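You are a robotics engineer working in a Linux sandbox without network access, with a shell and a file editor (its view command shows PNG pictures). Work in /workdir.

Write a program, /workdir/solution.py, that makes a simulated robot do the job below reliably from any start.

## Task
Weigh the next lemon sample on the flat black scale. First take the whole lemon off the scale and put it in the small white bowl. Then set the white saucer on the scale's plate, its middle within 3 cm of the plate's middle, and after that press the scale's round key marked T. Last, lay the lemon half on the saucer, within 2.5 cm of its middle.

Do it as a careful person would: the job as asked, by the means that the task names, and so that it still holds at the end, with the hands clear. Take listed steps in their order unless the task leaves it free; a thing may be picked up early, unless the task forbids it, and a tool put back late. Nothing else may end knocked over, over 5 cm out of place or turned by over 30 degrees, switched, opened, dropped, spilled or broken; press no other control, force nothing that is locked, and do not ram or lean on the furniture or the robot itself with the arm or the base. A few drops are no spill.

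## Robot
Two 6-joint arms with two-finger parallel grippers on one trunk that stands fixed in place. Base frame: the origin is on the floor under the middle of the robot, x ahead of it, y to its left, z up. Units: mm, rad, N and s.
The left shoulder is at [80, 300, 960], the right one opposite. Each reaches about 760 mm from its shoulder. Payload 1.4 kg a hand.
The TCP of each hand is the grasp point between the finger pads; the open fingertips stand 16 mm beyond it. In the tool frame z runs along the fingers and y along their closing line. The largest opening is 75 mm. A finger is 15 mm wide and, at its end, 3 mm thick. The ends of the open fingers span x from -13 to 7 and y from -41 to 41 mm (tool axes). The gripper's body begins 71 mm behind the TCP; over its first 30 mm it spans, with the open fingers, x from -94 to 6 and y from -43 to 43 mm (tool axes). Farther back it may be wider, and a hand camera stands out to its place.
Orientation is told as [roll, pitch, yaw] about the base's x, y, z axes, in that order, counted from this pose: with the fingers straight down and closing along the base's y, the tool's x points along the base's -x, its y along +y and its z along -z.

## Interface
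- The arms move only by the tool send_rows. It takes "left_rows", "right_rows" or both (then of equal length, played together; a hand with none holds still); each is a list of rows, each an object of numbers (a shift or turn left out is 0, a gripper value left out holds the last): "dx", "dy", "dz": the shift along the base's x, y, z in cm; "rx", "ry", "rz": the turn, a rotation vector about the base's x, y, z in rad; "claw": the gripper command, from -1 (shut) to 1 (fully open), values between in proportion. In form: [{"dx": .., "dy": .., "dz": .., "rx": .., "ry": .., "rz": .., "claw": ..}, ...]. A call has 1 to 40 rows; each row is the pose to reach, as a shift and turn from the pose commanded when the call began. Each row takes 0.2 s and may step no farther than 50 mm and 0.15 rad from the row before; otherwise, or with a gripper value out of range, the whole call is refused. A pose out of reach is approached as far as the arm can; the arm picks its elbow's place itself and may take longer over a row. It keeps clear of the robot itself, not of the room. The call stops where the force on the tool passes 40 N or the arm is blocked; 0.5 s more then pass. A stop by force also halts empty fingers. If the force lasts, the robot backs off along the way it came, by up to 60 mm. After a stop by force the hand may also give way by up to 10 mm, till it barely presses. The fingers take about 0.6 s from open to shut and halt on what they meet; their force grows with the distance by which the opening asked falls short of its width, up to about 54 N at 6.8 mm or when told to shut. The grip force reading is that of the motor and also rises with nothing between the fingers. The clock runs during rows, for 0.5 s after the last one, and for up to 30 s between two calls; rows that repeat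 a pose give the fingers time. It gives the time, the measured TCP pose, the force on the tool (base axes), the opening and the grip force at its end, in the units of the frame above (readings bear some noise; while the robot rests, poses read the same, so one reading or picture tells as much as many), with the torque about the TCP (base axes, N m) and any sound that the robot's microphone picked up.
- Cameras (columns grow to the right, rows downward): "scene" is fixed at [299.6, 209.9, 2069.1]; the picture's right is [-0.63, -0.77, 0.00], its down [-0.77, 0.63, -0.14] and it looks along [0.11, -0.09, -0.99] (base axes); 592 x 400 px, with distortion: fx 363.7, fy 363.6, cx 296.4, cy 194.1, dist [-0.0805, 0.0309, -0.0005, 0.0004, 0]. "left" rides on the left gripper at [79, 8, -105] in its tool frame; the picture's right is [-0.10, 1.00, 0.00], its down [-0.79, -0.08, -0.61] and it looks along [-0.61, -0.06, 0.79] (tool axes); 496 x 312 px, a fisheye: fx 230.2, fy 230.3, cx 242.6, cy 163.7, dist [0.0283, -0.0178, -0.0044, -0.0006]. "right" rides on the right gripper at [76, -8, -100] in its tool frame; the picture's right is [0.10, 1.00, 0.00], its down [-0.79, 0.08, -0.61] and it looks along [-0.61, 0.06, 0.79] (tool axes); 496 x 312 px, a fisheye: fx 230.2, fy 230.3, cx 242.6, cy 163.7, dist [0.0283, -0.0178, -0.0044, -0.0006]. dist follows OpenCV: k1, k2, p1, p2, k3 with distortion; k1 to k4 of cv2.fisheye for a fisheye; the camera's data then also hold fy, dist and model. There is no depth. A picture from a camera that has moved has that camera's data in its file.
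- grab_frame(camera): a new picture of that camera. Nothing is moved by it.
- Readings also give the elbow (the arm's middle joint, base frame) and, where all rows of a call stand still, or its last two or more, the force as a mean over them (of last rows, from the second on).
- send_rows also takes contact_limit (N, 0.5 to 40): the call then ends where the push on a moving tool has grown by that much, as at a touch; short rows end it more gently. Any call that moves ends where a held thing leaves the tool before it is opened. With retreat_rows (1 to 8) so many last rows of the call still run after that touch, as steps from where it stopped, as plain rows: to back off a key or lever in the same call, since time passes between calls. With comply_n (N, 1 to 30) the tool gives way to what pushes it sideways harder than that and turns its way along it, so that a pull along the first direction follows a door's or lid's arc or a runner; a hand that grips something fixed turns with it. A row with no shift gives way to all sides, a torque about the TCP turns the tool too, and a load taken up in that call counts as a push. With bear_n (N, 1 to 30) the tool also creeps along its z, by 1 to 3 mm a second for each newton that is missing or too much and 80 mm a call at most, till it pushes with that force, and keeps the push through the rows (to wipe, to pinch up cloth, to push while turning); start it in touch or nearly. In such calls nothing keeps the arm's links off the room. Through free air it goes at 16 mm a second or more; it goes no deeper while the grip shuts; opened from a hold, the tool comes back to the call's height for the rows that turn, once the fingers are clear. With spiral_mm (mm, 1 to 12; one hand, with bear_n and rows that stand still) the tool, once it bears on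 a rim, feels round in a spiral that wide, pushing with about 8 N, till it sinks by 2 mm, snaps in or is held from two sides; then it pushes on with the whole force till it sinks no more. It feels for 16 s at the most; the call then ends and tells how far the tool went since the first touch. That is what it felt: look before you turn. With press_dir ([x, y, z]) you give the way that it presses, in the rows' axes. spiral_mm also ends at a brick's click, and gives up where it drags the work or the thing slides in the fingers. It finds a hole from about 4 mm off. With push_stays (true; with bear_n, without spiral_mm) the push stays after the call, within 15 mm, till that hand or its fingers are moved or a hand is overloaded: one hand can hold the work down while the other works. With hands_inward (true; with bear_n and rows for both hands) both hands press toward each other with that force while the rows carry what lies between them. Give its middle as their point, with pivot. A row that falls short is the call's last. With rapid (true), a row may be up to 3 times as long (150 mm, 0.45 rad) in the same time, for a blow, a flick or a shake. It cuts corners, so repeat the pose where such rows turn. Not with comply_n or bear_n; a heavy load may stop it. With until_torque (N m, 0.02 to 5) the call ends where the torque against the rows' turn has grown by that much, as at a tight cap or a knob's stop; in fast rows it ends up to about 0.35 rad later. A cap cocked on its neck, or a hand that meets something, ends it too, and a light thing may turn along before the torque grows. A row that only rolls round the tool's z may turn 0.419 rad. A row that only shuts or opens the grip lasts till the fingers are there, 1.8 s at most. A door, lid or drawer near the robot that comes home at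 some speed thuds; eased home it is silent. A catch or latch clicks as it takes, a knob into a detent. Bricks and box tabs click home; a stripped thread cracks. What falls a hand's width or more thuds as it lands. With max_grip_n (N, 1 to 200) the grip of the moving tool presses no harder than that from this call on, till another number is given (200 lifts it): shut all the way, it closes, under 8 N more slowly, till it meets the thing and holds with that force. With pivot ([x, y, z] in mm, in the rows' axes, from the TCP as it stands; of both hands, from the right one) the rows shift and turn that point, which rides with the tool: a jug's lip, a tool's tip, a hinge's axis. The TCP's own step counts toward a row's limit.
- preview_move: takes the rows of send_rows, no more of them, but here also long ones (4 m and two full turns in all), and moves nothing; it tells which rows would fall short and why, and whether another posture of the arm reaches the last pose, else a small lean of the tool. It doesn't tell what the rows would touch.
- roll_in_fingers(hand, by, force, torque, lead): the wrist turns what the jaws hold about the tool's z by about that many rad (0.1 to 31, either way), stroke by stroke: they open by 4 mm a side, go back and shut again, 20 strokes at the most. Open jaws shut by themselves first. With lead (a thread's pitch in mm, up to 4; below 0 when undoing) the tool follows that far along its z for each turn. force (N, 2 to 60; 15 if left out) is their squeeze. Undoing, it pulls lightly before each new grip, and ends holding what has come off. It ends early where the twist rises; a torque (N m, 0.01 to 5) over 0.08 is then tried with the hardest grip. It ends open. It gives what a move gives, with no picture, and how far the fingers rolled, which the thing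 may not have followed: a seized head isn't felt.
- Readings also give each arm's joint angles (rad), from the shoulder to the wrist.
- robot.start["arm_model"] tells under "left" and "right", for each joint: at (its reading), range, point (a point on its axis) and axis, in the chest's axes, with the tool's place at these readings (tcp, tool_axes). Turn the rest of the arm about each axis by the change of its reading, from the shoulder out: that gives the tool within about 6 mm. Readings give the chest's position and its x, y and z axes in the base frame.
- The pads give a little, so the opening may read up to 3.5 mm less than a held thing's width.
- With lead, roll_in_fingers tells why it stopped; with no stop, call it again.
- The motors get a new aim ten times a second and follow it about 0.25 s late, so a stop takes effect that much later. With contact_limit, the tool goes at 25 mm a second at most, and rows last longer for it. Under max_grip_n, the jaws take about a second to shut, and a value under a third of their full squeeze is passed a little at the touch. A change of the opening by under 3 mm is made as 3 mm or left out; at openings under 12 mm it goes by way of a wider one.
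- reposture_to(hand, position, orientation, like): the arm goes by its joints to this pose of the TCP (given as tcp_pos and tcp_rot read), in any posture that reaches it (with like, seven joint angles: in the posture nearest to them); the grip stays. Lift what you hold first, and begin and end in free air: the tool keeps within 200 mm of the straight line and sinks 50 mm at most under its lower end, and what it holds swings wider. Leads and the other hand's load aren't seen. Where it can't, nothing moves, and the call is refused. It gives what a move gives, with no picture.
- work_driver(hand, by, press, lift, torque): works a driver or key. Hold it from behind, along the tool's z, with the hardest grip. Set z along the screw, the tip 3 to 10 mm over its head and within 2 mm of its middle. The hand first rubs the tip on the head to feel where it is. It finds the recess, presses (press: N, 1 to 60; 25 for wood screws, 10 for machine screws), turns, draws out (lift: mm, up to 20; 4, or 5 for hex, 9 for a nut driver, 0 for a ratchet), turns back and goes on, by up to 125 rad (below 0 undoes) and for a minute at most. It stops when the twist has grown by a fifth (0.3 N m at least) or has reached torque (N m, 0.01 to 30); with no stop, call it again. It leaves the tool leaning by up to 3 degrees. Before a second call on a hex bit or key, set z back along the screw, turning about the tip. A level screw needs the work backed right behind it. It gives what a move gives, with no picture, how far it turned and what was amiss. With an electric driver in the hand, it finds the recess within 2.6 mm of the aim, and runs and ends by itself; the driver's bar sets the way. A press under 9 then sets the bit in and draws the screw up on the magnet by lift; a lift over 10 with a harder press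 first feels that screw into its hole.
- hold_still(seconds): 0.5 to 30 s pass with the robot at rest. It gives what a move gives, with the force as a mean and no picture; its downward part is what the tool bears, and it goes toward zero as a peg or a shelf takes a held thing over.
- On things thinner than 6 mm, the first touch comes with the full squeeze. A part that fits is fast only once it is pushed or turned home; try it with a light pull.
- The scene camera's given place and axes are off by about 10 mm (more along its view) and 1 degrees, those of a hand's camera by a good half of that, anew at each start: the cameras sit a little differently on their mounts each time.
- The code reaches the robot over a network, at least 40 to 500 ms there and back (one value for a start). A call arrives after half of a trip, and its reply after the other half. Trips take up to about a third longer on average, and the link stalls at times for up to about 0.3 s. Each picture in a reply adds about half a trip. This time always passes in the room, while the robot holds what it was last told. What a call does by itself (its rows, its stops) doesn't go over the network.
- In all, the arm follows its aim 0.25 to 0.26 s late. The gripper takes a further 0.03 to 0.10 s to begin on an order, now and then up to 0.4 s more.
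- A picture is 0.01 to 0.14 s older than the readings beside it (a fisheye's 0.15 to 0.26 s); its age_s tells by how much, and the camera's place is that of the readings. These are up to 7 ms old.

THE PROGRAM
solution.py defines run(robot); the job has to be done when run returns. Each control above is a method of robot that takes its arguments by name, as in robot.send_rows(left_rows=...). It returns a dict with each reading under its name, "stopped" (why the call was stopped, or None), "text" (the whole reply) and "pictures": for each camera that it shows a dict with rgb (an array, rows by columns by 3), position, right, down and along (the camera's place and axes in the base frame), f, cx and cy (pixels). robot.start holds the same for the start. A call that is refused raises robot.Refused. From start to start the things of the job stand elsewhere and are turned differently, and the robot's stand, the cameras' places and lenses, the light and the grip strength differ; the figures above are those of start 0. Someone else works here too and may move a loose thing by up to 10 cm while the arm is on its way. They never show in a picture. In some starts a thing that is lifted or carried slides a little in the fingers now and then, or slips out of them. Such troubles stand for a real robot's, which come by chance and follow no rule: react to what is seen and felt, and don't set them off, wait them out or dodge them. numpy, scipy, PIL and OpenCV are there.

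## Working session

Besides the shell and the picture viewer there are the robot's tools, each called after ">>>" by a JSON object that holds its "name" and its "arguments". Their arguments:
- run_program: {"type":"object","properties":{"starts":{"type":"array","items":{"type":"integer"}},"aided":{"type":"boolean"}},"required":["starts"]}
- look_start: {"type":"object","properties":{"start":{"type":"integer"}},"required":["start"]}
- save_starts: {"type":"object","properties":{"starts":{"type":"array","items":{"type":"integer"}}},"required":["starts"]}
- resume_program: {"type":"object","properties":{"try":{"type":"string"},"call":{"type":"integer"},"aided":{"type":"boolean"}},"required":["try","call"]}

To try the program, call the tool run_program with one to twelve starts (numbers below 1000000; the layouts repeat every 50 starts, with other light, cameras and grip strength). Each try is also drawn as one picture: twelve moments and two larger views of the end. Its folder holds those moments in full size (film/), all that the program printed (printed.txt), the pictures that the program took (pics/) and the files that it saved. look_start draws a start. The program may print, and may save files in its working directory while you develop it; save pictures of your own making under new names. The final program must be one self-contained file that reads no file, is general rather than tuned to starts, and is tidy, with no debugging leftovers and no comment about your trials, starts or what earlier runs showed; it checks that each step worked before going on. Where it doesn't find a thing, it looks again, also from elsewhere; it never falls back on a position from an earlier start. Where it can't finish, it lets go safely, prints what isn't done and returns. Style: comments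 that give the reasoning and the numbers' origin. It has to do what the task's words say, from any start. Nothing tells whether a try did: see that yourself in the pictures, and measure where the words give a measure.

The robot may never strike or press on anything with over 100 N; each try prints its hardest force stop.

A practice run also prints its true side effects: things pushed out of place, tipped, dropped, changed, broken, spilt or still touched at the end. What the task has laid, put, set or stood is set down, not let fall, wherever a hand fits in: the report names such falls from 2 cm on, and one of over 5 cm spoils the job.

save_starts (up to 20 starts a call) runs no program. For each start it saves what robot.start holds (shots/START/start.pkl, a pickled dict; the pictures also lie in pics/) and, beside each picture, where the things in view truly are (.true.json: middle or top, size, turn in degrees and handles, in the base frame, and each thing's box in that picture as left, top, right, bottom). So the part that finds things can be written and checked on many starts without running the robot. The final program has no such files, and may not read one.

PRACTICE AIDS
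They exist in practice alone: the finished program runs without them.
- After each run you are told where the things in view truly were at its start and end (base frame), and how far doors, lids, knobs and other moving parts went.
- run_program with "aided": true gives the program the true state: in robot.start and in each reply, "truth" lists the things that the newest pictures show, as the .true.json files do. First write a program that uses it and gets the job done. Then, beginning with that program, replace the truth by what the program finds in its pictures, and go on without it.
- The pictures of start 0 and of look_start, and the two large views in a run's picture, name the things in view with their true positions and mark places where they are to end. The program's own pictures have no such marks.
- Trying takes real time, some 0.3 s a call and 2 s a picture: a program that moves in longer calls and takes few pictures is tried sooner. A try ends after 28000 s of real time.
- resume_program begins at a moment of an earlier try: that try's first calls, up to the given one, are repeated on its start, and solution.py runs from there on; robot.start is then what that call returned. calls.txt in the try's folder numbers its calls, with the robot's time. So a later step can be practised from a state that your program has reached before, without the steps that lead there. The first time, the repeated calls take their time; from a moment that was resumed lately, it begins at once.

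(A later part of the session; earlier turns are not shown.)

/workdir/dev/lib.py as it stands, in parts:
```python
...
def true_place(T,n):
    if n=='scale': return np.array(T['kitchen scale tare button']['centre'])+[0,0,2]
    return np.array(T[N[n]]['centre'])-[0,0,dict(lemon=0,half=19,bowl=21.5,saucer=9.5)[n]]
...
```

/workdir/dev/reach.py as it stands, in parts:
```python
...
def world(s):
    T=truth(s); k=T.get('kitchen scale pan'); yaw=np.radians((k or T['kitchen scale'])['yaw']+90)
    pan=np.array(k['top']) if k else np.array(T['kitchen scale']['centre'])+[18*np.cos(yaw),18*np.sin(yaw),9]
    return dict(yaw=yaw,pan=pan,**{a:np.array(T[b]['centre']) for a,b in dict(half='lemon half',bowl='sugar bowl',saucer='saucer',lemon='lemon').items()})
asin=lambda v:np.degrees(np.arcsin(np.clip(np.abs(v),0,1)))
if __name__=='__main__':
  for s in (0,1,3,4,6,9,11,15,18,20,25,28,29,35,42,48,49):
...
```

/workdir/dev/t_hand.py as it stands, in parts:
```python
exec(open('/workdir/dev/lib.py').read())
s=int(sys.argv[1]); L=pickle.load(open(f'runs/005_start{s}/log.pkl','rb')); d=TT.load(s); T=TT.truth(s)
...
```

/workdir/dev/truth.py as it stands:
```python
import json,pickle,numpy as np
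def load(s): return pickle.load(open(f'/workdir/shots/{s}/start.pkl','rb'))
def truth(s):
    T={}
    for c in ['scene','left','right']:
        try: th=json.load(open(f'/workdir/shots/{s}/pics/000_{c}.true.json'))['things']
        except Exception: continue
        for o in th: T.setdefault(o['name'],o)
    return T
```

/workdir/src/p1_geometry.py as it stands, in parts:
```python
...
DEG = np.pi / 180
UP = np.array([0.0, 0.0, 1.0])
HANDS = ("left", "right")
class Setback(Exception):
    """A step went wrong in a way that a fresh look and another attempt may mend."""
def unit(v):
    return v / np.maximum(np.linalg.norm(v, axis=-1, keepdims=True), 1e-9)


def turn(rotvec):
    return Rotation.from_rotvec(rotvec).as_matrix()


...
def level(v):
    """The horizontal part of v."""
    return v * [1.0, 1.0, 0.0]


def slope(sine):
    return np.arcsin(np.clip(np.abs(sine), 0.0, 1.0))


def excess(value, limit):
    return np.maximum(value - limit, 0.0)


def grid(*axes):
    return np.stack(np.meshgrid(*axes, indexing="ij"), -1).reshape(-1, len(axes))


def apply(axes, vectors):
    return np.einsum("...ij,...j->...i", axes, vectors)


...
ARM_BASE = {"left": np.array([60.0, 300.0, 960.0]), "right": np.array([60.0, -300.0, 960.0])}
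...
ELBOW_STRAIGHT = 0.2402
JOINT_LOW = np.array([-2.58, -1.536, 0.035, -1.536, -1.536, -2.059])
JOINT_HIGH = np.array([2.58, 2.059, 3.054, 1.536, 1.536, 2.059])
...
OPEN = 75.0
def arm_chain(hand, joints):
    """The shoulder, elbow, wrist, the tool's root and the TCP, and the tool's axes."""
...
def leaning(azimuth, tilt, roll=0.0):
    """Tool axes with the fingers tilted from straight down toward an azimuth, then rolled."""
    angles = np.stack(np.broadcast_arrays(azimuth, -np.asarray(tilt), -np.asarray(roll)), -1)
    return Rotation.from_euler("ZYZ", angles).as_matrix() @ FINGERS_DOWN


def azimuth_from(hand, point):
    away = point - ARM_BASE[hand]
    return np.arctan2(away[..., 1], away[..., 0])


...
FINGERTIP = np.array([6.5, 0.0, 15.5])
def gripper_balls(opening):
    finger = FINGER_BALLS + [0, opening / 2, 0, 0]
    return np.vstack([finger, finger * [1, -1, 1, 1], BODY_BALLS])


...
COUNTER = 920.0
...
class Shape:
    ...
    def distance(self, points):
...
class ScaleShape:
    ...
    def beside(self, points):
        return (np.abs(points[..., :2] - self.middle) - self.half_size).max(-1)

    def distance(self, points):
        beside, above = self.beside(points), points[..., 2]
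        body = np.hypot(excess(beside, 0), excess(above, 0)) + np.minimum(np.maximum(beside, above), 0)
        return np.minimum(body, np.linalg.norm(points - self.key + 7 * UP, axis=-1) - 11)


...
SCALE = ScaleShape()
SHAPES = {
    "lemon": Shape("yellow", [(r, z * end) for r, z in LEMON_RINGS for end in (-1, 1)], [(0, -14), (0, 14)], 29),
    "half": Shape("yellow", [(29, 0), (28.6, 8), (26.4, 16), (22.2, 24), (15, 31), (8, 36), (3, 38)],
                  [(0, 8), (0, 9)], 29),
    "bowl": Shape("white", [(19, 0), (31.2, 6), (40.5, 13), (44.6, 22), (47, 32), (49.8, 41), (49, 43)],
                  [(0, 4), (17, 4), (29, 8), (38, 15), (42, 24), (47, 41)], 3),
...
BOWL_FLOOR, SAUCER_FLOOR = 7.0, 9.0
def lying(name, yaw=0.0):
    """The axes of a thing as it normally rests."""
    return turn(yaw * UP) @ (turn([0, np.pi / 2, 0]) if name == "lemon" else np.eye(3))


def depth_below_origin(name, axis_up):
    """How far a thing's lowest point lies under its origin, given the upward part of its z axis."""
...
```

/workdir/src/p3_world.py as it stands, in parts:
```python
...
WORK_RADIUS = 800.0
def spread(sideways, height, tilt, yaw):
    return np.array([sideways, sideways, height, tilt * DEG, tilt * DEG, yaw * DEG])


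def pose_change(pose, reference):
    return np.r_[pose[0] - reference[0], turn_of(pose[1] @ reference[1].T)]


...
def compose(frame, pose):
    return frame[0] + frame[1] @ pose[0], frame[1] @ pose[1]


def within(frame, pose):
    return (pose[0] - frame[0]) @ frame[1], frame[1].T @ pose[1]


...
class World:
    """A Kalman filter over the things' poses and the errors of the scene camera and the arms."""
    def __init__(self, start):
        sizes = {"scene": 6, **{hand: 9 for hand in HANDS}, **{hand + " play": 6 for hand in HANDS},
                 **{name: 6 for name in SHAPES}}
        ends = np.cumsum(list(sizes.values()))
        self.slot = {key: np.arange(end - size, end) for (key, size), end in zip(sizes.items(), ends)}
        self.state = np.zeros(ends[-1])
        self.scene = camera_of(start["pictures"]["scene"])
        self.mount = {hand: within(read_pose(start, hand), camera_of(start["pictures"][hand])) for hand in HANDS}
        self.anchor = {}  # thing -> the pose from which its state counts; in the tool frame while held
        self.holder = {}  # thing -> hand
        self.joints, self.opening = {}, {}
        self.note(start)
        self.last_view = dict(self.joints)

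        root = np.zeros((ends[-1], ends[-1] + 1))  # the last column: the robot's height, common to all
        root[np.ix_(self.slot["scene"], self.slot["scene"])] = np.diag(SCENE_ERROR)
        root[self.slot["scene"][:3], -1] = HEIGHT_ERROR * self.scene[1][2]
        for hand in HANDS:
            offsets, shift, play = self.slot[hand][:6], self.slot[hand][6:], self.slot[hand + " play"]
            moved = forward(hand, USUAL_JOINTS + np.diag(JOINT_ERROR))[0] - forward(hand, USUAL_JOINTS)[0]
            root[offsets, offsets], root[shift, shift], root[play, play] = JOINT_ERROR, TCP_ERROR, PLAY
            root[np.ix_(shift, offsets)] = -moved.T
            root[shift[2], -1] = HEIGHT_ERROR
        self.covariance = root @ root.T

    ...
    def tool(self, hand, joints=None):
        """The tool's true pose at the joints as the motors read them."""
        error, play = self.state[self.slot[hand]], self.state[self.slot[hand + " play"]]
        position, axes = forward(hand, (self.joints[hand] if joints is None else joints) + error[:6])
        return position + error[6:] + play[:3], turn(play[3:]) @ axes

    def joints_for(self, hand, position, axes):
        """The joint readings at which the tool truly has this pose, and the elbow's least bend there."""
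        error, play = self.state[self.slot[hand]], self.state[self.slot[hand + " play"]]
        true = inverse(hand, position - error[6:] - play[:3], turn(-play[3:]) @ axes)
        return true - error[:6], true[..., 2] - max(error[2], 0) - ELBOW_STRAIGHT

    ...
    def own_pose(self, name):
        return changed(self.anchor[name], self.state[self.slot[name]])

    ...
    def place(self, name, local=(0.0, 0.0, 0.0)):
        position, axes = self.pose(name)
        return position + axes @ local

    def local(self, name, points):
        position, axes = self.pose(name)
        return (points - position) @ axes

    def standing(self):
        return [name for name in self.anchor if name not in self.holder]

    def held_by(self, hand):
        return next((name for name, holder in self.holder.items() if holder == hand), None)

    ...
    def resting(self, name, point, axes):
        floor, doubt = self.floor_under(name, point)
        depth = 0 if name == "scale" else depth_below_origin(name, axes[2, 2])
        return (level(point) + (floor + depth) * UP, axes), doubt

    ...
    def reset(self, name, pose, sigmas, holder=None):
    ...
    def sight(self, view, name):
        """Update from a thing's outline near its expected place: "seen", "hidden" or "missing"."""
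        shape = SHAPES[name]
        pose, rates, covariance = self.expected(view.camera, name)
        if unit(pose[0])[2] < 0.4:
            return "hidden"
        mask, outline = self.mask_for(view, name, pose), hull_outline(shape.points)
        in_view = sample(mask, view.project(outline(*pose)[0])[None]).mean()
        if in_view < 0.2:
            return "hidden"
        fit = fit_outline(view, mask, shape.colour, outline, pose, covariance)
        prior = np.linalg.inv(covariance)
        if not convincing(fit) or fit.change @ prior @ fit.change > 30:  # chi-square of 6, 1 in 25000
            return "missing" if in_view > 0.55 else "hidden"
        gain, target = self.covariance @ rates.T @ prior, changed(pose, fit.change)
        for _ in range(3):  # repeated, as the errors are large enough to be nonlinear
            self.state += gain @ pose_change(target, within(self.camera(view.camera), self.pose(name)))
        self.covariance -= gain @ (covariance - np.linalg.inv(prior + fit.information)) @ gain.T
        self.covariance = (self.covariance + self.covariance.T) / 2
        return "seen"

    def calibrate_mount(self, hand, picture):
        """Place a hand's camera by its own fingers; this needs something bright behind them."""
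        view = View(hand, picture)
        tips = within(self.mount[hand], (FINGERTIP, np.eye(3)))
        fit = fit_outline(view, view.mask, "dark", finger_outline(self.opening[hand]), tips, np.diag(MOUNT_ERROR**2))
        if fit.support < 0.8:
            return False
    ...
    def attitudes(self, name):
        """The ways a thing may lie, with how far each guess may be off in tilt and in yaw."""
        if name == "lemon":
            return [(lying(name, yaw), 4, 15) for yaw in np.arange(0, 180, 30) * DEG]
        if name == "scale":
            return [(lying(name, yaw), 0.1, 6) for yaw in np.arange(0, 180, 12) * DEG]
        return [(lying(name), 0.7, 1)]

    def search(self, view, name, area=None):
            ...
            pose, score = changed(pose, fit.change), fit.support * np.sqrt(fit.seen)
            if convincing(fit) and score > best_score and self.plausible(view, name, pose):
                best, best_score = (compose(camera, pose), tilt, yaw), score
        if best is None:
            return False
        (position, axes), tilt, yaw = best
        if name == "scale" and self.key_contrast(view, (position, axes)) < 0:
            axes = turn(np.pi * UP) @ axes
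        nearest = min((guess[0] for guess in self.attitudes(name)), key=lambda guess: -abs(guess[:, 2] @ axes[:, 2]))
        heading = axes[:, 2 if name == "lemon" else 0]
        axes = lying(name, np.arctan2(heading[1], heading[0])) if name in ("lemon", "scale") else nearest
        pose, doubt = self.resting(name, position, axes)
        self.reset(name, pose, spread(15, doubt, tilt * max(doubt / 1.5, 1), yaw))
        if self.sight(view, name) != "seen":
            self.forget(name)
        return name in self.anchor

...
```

```bash
cd /workdir; python3 - <<'E'
import re
p='src/p1_geometry.py'; s=open(p).read()
s=s.replace("""                  [(0, 8), (0, 9)], 29),""","""                  [(0, 26), (12, 19), (17, 12), (0, 12)], 12),""")
open(p,'w').write(s)
p='src/p3_world.py'; s=open(p).read()
s=s.replace("""        nearest = min((guess[0] for guess in self.attitudes(name)), key=lambda guess: -abs(guess[:, 2] @ axes[:, 2]))
        heading = axes[:, 2 if name == "lemon" else 0]
        axes = lying(name, np.arctan2(heading[1], heading[0])) if name in ("lemon", "scale") else nearest
        pose, doubt = self.resting(name, position, axes)
""","""        heading = axes[:, 2 if name == "lemon" else 0]
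        pose, doubt = self.resting(name, position, lying(name, np.arctan2(heading[1], heading[0])))
""")
s=s.replace("""        self.holder = {}  # thing -> hand
""","""        self.holder = {}  # thing -> hand
        self.home = {}  # thing -> where it last stood on the bare counter, in the scale's frame
""")
s=s.replace("""        self.covariance = (self.covariance + self.covariance.T) / 2
        return "seen"
""","""        self.covariance = (self.covariance + self.covariance.T) / 2
        self.note_homes()
        return "seen"

    def note_homes(self):
        if "scale" in self.anchor:
            places = {name: self.local("scale", self.place(name)) for name in self.standing()}
            self.home.update({name: place for name, place in places.items() if SCALE.beside(place) > 0})
""")
open(p,'w').write(s)
E
cat > src/p4_planner.py <<'E'
# ---------------------------------------------------------------------------------------------
# Planning. Every wish is a squared cost, scaled so that 1 is a mild drawback.
# ---------------------------------------------------------------------------------------------
# Hand orientations to try: azimuth off the line from the arm's base, tilt from straight down, roll.
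ANGLES = grid(np.arange(-90, 91, 7.5), np.arange(0, 76, 3.0), np.arange(-172.5, 181, 7.5)) * DEG
ORIENTATIONS = leaning(*ANGLES.T)
NUDGES = grid(*[np.array([-5, -2.5, -1, 0, 1, 2.5, 5]) * DEG] * 3)
TOO_COSTLY = 25.0
RELAY_COST = 7.0  # what it is worth to save setting a thing down for the other hand

# opening: of the fingers on the way in; points: where in the tool frame the thing's grip point may lie,
# each with its cost; width: the range of the opening that a proper hold reads; force: of the grip;
# release: the opening that frees it; lift: enough to clear the rim or edge that it has to pass;
# askew: the tilt that costs 1 when it is set down; shifts: (toward the arm, up, cost) for its goal.
Handling = namedtuple("Handling", "opening points width force release lift askew shifts")
HANDLING = {
    # The lemon is nearly as long as the bowl is wide, so it is let go with its tips at the rim's height.
    "lemon": Handling(OPEN, [((-2, 0, 0), 0), ((-2, 0, 5), 0.4), ((-2, 0, 9), 1.2)], (50, 68), 25, 66, 50,
                      15 * DEG, [(0, 4, 0), (3, 11, 1.5)]),
    # The half is widest at its cut face, so only the fingers' ends can hold it.
    "half": Handling(OPEN, [((1, 0, 10), 0)], (48, 62), 20, 68, 28, 7 * DEG, [(0, 0, 0), (8, 0, 1.5)]),
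    # The saucer is wider than the hand opens and is pinched by its rim, which takes the full force.
    "saucer": Handling(25.0, [((-2, 0, 15.5), 0)], (1, 14), 200, 18, 22, 5 * DEG, [(0, 0, 0), (10, 0, 1.5)]),
}

Stance = namedtuple("Stance", "cost position axes")
NO_STANCE = Stance(np.inf, None, None)
# Where a thing is to go: a point in the frame of its carrier, and the hand that takes it on from there.
Goal = namedtuple("Goal", "carrier point taker", defaults=[None])


def cheapest(options):
    return min(options, key=lambda option: option[0])


class Planner:
    """Chooses true poses of the tool, and ways between them, from what the world holds."""

    def __init__(self, world):
        self.world = world

    def scenery(self):
        return {name: self.world.pose(name) for name in self.world.standing()}

    # -- costs

    def strain(self, hand, position, axes):
        """Near a straight elbow or a joint's end no room is left to correct; beyond, it is infinite."""
        joints, bend = self.world.joints_for(hand, position, axes)
        margin = np.minimum(joints - JOINT_LOW, JOINT_HIGH - joints)
        cost = (excess(0.6, bend) / 0.2) ** 2 + np.sum((excess(0.2, margin) / 0.1) ** 2, -1) + (joints[..., 4] / 1.5) ** 2
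        return np.where((bend > 0.25) & (margin.min(-1) > 0.04), cost, np.inf)

    def known_room(self, points):
        """How far points are inside the space known to be free of other gear.

        That is all before the scale's front edge, and the lanes from the robot up to the job's things.
        """
        if "scale" not in self.world.anchor:
            return np.inf
        x, y, _ = np.moveaxis(self.world.local("scale", points), -1, 0)
        front, back = SCALE.middle[0] + SCALE.half_size[0] * np.array([-1, 1])
        room = np.maximum(front - x, np.minimum(back - x, 170 - np.abs(y)))
        for name, home in self.world.home.items():
            across = np.minimum(y - min(home[1] - 100, -170), max(home[1] + 100, 170) - y)
            room = np.maximum(room, np.minimum(home[0] + max(SHAPES[name].radius, 60) - x, across))
        return room + 12

    def crowding(self, hand, position, axes, opening, scenery, load=None, berth=0.0):
        """The cost of coming near the counter, the things or unknown space with hand, arm or load."""
        balls = gripper_balls(opening)
        wanted = 3 + 0.08 * (FINGERTIP[2] - balls[:, 2])  # errors of tilt grow away from the tips
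        if load is not None:
            balls, wanted = np.vstack([balls, load]), np.r_[wanted, np.full(len(load), 3.0)]
        _, elbow, wrist, root, _ = arm_chain(hand, self.world.joints_for(hand, position, axes)[0])[0]
        arm = np.stack([root] + [wrist + (elbow - wrist) * part for part in (0, 0.25, 0.5, 0.75, 1)], 1)
        points = np.concatenate([position[:, None] + apply(axes[:, None], balls[:, :3]), arm], 1)
        radii, wanted = np.r_[balls[:, 3], [35] * 6], np.r_[wanted, [20] * 6]
        room = np.minimum(points[..., 2] - COUNTER, self.known_room(points))
        for name, (origin, own) in scenery.items():
            near = np.linalg.norm(points - origin, axis=-1) < (260 if name == "scale" else 150)
            room[near] = np.minimum(room[near], SHAPES[name].distance((points[near] - origin) @ own))
        room -= radii
        return np.sum((excess(wanted + berth, room) / (4 + berth / 2)) ** 2 + excess(0.3 * wanted, room) ** 2, 1)

    # -- poses

    def orientations(self, hand, point, near):
        """All orientations, or those close to one chosen before; each with a cost."""
        if near is None:
            return turn(azimuth_from(hand, point) * UP) @ ORIENTATIONS, np.zeros(len(ORIENTATIONS))
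        return turn(NUDGES) @ near, np.sum((NUDGES / (4 * DEG)) ** 2, 1)

    def ranked(self, hand, position, axes, cost, opening, scenery, slack=0.0):
        """The stances within slack of the best, best first. Clearance is slow to reckon, so it comes last."""
        keep = cost < TOO_COSTLY
        position, axes = position[keep], axes[keep]
        cost = cost[keep] + self.strain(hand, position, axes)
        balls = gripper_balls(opening)
        cost[(position[:, 2:] + axes[:, 2] @ balls[:, :3].T - balls[:, 3]).min(1) < COUNTER - 3] = np.inf
        order, total, bound = np.argsort(cost), np.full(len(cost), np.inf), TOO_COSTLY
        for first in range(0, len(order), 300):
            batch = order[first:first + 300]
            if cost[batch[0]] >= bound:
                break
            total[batch] = cost[batch] + self.crowding(hand, position[batch], axes[batch], opening, scenery)
            bound = min(bound, total.min() + slack)
        return [Stance(total[i], position[i], axes[i]) for i in np.argsort(total)[:np.sum(total <= bound)]]

    def picks(self, hand, name, scenery, near=None, slack=0.0):
        """Stances from which the fingers can close on a thing, best first."""
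        origin, own = scenery[name]
        axes, cost = self.orientations(hand, origin, near)
        closing_along_axis = slope(axes[:, :, 1] @ own[:, 2])
        if name == "lemon":  # across its girth
            target = origin
            cost += (closing_along_axis / (18 * DEG)) ** 2 + (slope(axes[:, 2, 1]) / (25 * DEG)) ** 2
        elif name == "half":  # level, and below its centre of mass, where its wall is still steep
            target = origin + 12 * own[:, 2]
            cost += (closing_along_axis / (5 * DEG)) ** 2
        else:  # one finger under the rim, nearly along the wall, which falls inward at 20 degrees
            target = origin - 57.5 * unit(level(axes[:, :, 2])) + 16.5 * UP
            cost += (slope(axes[:, 2, 0]) / (2 * DEG)) ** 2 + ((slope(axes[:, 2, 2]) - 22 * DEG) / (4 * DEG)) ** 2
        handling = HANDLING[name]
        found = [stance for point, extra in handling.points
                 for stance in self.ranked(hand, target - axes @ point, axes, cost + extra, handling.opening, scenery, slack)]
        return sorted(found, key=lambda stance: stance.cost)

    def put(self, hand, name, grip, goal, near=None):
        """The best stance to let go of a thing whose pose in the tool frame is grip."""
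        point, handling = self.world.place(goal.carrier, goal.point), HANDLING[name]
        axes, cost = self.orientations(hand, point, near)
        axis = axes @ grip[1][:, 2]
        cost += ((slope(axis[:, 2]) if name == "lemon" else np.arccos(np.clip(axis[:, 2], -1, 1))) / handling.askew) ** 2
        if name == "lemon" and goal.taker:  # pointing at that arm, it is easiest to take
            cost += (slope(axis @ np.cross(UP, unit(level(point - ARM_BASE[goal.taker])))) / (25 * DEG)) ** 2
        axes, axis, cost = (values[cost < TOO_COSTLY] for values in (axes, axis, cost))
        position = point + depth_below_origin(name, axis[:, 2])[:, None] * UP - axes @ grip[0]
        scenery = {other: pose for other, pose in self.scenery().items() if other != name}
        inward = unit(level(ARM_BASE[hand] - point))
        shifts = [(0, 0, 0)] if goal.taker else handling.shifts
        return cheapest([NO_STANCE] + [stance for toward, up, extra in shifts for stance in self.ranked(
            hand, position + toward * inward + up * UP, axes, cost + extra, handling.release, scenery)])

    def transfer(self, hand, name, goal, scenery):
        """The pick that, together with the put that it allows, costs least; and that cost."""
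        best, tried = (np.inf, NO_STANCE), []
        if max(np.linalg.norm(point - ARM_BASE[hand]) for point in
               (scenery[name][0], self.world.place(goal.carrier, goal.point))) > WORK_RADIUS + SHAPES[name].radius:
            return best
        for pick in self.picks(hand, name, scenery, slack=6.0):
            if pick.cost + 0.5 > best[0] or len(tried) >= 40:
                break
            # Picks that hold the thing alike allow the same puts.
            grip = within((pick.position, pick.axes), scenery[name])
            likeness = np.r_[grip[0] / 4, grip[1][:, 2] / (7 * DEG)]
            if all(np.linalg.norm(likeness - other) > 1 for other in tried):
                tried.append(likeness)
                best = cheapest([best, (pick.cost + self.put(hand, name, grip, goal).cost, pick)])
        return best

    def spare_spot(self, name, taker):
        """A free place on the counter, among the job's things and as near as can be to both arms."""
        world, radius = self.world, max(SHAPES[name].radius, 42)
        footprints = [SCALE.middle + SCALE.half_size * grid([-1, 1], [-1, 1])]
        footprints += [home[:2] + SHAPES[other].points[:, :2] for other, home in world.home.items()]
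        hull = cv2.convexHull(np.vstack(footprints).astype(np.float32))
        spots = grid(np.arange(-200, 250, 10.0), np.arange(-500, 500, 10.0), [-SCALE.height])
        inside = np.array([cv2.pointPolygonTest(hull, (x, y), True) for x, y, _ in spots])
        points = world.place("scale") + spots @ world.pose("scale")[1].T
        room = np.min([SHAPES[other].distance(world.local(other, points + 15 * UP))
                       for other in world.standing() if other != name], 0)
        reach = np.max([np.linalg.norm(points - ARM_BASE[hand], axis=1) for hand in HANDS], 0)
        cost = reach / 60 + (excess(radius - 10, inside) / 8) ** 2 + (excess(radius + 35, room) / 12) ** 2
        return Goal("scale", spots[cost.argmin()], taker)

    def route(self, name, goal):
        """The hand, pick and goal of the next leg: straight there, or to a spot for the other hand."""
        scenery, legs = self.scenery(), []
        for hand in HANDS:
            cost, pick = self.transfer(hand, name, goal, scenery)
            legs.append((cost, hand, pick, goal))
        for giver, taker in (HANDS, HANDS[::-1]):
            if cheapest(legs)[0] > RELAY_COST:
                spot = self.spare_spot(name, taker)
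                point = self.world.place(spot.carrier, spot.point)
                there = self.world.resting(name, point, lying(name, azimuth_from(taker, point)))[0]
                cost = RELAY_COST + self.transfer(taker, name, goal, {**scenery, name: there})[0]
                if cost < cheapest(legs)[0]:
                    first, pick = self.transfer(giver, name, spot, scenery)
                    legs.append((cost + first, giver, pick, spot))
        if not np.isfinite(cheapest(legs)[0]):
            raise Setback(f"no way found to bring the {name} to its place")
        return cheapest(legs)[1:]

    def press(self, hand, near=None):
        """The stance with the shut fingers' leading corner on the key; steep, so that they do not skid."""
        key = self.world.place("scale", SCALE.key)
        axes, cost = self.orientations(hand, key, near)
        cost += (np.arccos(np.clip(-axes[:, 2, 2], -1, 1)) / (35 * DEG)) ** 2
        cost += (slope(axes[:, 2, 1]) / (5 * DEG)) ** 2 + (excess(axes[:, 2, 0], -0.2) / 0.1) ** 2
        # Judged 5 mm above the key, since touching it is the aim.
        found = self.ranked(hand, key + 5 * UP - axes @ FINGERTIP, axes, cost, 0.0, self.scenery())
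        return found[0]._replace(position=found[0].position - 5 * UP) if found else NO_STANCE

    def shifted(self, hand, position, axes, shift):
        """The pose shifted; where that is out of reach, also leaned outward or drawn in, or shifted less."""
        outward = unit(level(position - ARM_BASE[hand]))
        lean, inward, part = grid([0, 3, 6, 10, 15], [-20, 0, 4, 10, 20, 40], [1, 0.8, 0.6, 0.4, 0]).T
        positions = position + part[:, None] * shift - inward[:, None] * outward
        leaned = turn(lean[:, None] * DEG * np.cross(outward, UP)) @ axes
        cost = (lean / 6) ** 2 + (inward / 5) ** 2 + ((1 - part) / 0.1) ** 2 + self.strain(hand, positions, leaned) / 4
        return positions[cost.argmin()], leaned[cost.argmin()]

    # -- ways

    def joints_along(self, hand, positions, axes):
        """Joint readings for true poses, kept inside the ranges by enough for the lead on friction."""
        low = JOINT_LOW + 0.02
        low[2] = ELBOW_STRAIGHT + 0.2
        return np.clip(self.world.joints_for(hand, positions, axes)[0], low, JOINT_HIGH - 0.02)

    def line(self, hand, position, axes):
        start, part = self.world.tool(hand), np.linspace(0, 1, 9)[1:, None]
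        change = pose_change((position, axes), start)
        return self.joints_along(hand, start[0] + part * change[:3], turn(part * change[3:]) @ start[1])

    def way(self, hand, position, axes, opening):
        """Joints along a free way to a pose: the straight one, bent up or back as far as need be."""
        world, part = self.world, np.linspace(0, 1, 25)[1:, None]
        start, begin = world.tool(hand)[0], world.joints[hand]
        turning = world.tool(hand, begin + part * (world.joints_for(hand, position, axes)[0] - begin))[1]
        straight = start + part * (position - start)
        back = -world.pose("scale")[1][:, 0] if "scale" in world.anchor else unit(level(ARM_BASE[hand] - straight))
        held, load = world.held_by(hand), None
        if held:
            (origin, own), balls = world.own_pose(held), SHAPES[held].balls
            load = np.c_[origin + balls[:, :3] @ own.T, balls[:, 3]]
        options, scenery = [], self.scenery()
        for up, away, steep in grid([0, 12, 25, 45, 75, 120], [0, 35, 80, 140], [1, 2.5]):
            bump = np.minimum(steep * np.sin(np.pi * part), 1)
            joints = self.joints_along(hand, straight + bump * (up * UP + away * back), turning)
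            cost = self.crowding(hand, *world.tool(hand, joints), opening, scenery, load, berth=12.0).mean()
            # A load is kept low, so that it would not fall far.
            cost += up / (15 if held else 60) + away / 80 + np.abs(np.diff(joints, axis=0)).max() ** 2 * 10
            options.append((cost, joints))
        return cheapest(options)[1]
E
cat > dev/t_plan.py <<'E'
exec(open('/workdir/dev/lib.py').read())
np.set_printoptions(precision=0)
def true_world(s):
    d=TT.load(s); T=TT.truth(s); W=World(d)
    k=T.get('kitchen scale pan') or T['kitchen scale']; yaw=np.radians(k['yaw']+90); A=lying('scale',yaw)
    key=np.array(T['kitchen scale tare button']['centre'])*[1,1,0]+941*UP
    W.reset('scale',(key-A@SCALE.key,A),spread(1,1,1,1))
    for n in N: W.reset(n,(true_place(T,n),lying(n,yaw+np.pi/2)),spread(1,1,1,1))
    W.note_homes(); return W
def desc(W,h,st):
    q,b=W.joints_for(h,st.position,st.axes); return 'c%.1f tilt%.0f side%.0f roll%.0f bend%.2f'%(st.cost,np.degrees(np.arccos(-st.axes[2,2])),np.degrees(q[4]),np.degrees(q[5]),b)
GOALS=dict(lemon=Goal('bowl',BOWL_FLOOR*UP),saucer=Goal('scale',SCALE.plate),half=Goal('saucer',SAUCER_FLOOR*UP))
if __name__=='__main__':
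  for s in map(int,sys.argv[2:]):
    W=true_world(s); P=Planner(W)
    for h in HANDS: W.state[W.slot[h][6]]=-float(sys.argv[1])
    for n in('lemon','saucer','half'):
        if n=='half':
            h,st=min(((h,P.press(h)) for h in HANDS),key=lambda a:a[1].cost); print(s,'press',h[0],desc(W,h,st) if st.cost<99 else 'NONE')
        for leg in range(3):
            t=time.time()
            try: h,pick,g=P.route(n,GOALS[n])
            except Setback as e: print(s,n,'NONE'); break
            grip=within((pick.position,pick.axes),W.pose(n)); put=P.put(h,n,grip,g)
            print(s,n,h[0],'%.1fs'%(time.time()-t),'RELAY %s'%g.point if g.taker else '','pick',desc(W,h,pick),'| put',desc(W,h,put))
            pose=compose((put.position,put.axes),grip); a=pose[1][:,2]
            W.reset(n,W.resting(n,pose[0],lying(n,np.arctan2(a[1],a[0])))[0],spread(1,1,1,1))
            if not g.taker: break
E
python3 dev/t_plan.py 0 0 1 3 8 9 11 22 48 28
```

```text
0 lemon r 4.6s  pick c1.2 tilt54 side34 roll-52 bend0.52 | put c0.6 tilt45 side-0 roll0 bend1.18
0 saucer l 0.1s  pick c0.3 tilt66 side-12 roll-85 bend2.64 | put c0.0 tilt66 side5 roll-92 bend2.22
0 press l c0.5 tilt15 side0 roll0 bend0.74
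0 half l 0.4s  pick c0.0 tilt36 side0 roll-0 bend0.65 | put c0.0 tilt36 side0 roll-0 bend1.00
1 lemon r 1.2s  pick c1.6 tilt60 side44 roll-57 bend0.60 | put c1.3 tilt48 side0 roll-0 bend0.48
1 saucer l 0.1s  pick c0.3 tilt66 side-4 roll92 bend2.37 | put c0.0 tilt66 side5 roll88 bend1.46
1 press r c0.9 tilt27 side0 roll-0 bend0.69
1 half r 0.2s  pick c0.0 tilt45 side-0 roll0 bend1.68 | put c0.5 tilt48 side0 roll-0 bend0.49
3 lemon r 0.4s  pick c3.4 tilt57 side21 roll-37 bend0.53 | put c0.5 tilt45 side0 roll-0 bend0.59
3 saucer r 0.1s  pick c0.3 tilt66 side-4 roll-88 bend0.82 | put c0.0 tilt66 side-5 roll-88 bend1.52
3 press r c1.2 tilt33 side-0 roll0 bend0.64
3 half r 0.4s  pick c0.0 tilt45 side-0 roll0 bend1.23 | put c3.6 tilt54 side-7 roll5 bend0.46
8 lemon r 0.9s  pick c1.3 tilt51 side32 roll-53 bend0.65 | put c0.3 tilt42 side-0 roll0 bend0.65
8 saucer l 0.1s  pick c0.3 tilt66 side4 roll-92 bend2.39 | put c0.0 tilt66 side5 roll-92 bend1.82
8 press r c0.7 tilt21 side0 roll-0 bend0.58
8 half r 0.3s  pick c0.0 tilt42 side0 roll-0 bend1.50 | put c0.2 tilt45 side-0 roll0 bend0.56
9 lemon l 2.4s  pick c0.2 tilt30 side-25 roll67 bend0.57 | put c0.5 tilt36 side10 roll-14 bend0.64
9 saucer l 0.0s  pick c0.5 tilt66 side44 roll65 bend2.63 | put c0.0 tilt66 side8 roll87 bend2.24
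9 press l c0.5 tilt12 side-0 roll0 bend0.75
9 half l 0.2s  pick c0.0 tilt30 side0 roll-0 bend1.17 | put c0.0 tilt30 side0 roll-0 bend0.86
11 lemon r 1.9s  pick c0.3 tilt30 side25 roll-75 bend0.58 | put c0.3 tilt33 side-0 roll0 bend0.69
11 saucer r 0.0s  pick c0.3 tilt66 side5 roll-92 bend2.20 | put c0.0 tilt66 side5 roll-92 bend2.22
11 press r c0.5 tilt12 side0 roll0 bend1.01
11 half r 0.3s  pick c0.0 tilt39 side0 roll0 bend1.92 | put c0.0 tilt39 side0 roll0 bend1.11
22 lemon r 2.8s  pick c1.5 tilt54 side34 roll-52 bend0.57 | put c0.5 tilt45 side0 roll-0 bend0.57
22 saucer l 0.1s  pick c0.3 tilt66 side4 roll-92 bend2.37 | put c0.0 tilt66 side5 roll-92 bend1.73
22 press r c0.9 tilt27 side0 roll0 bend0.71
22 half r 0.4s  pick c0.0 tilt42 side0 roll0 bend1.38 | put c1.0 tilt48 side0 roll-0 bend0.50
48 lemon r 2.4s  pick c4.7 tilt63 side23 roll-42 bend0.38 | put c0.3 tilt45 side-0 roll0 bend0.60
48 saucer r 0.1s  pick c0.3 tilt66 side-4 roll-88 bend0.71 | put c0.0 tilt66 side-4 roll-88 bend1.29
48 press l c1.2 tilt33 side-0 roll0 bend0.70
48 half r 0.6s RELAY [  40. -160.  -18.] pick c0.0 tilt36 side0 roll-0 bend0.71 | put c0.0 tilt36 side-0 roll0 bend0.67
48 half l 0.3s  pick c0.4 tilt48 side-0 roll0 bend0.61 | put c0.0 tilt48 side0 roll-0 bend0.66
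28 lemon r 7.3s  pick c6.8 tilt63 side31 roll-48 bend0.35 | put c0.5 tilt45 side-0 roll0 bend1.09
28 saucer l 0.0s  pick c0.3 tilt66 side-4 roll92 bend2.59 | put c0.0 tilt66 side-5 roll92 bend1.84
28 press l c1.0 tilt30 side0 roll-0 bend0.65
28 half l 0.4s  pick c0.0 tilt45 side0 roll-0 bend0.71 | put c0.0 tilt45 side0 roll0 bend0.62
```

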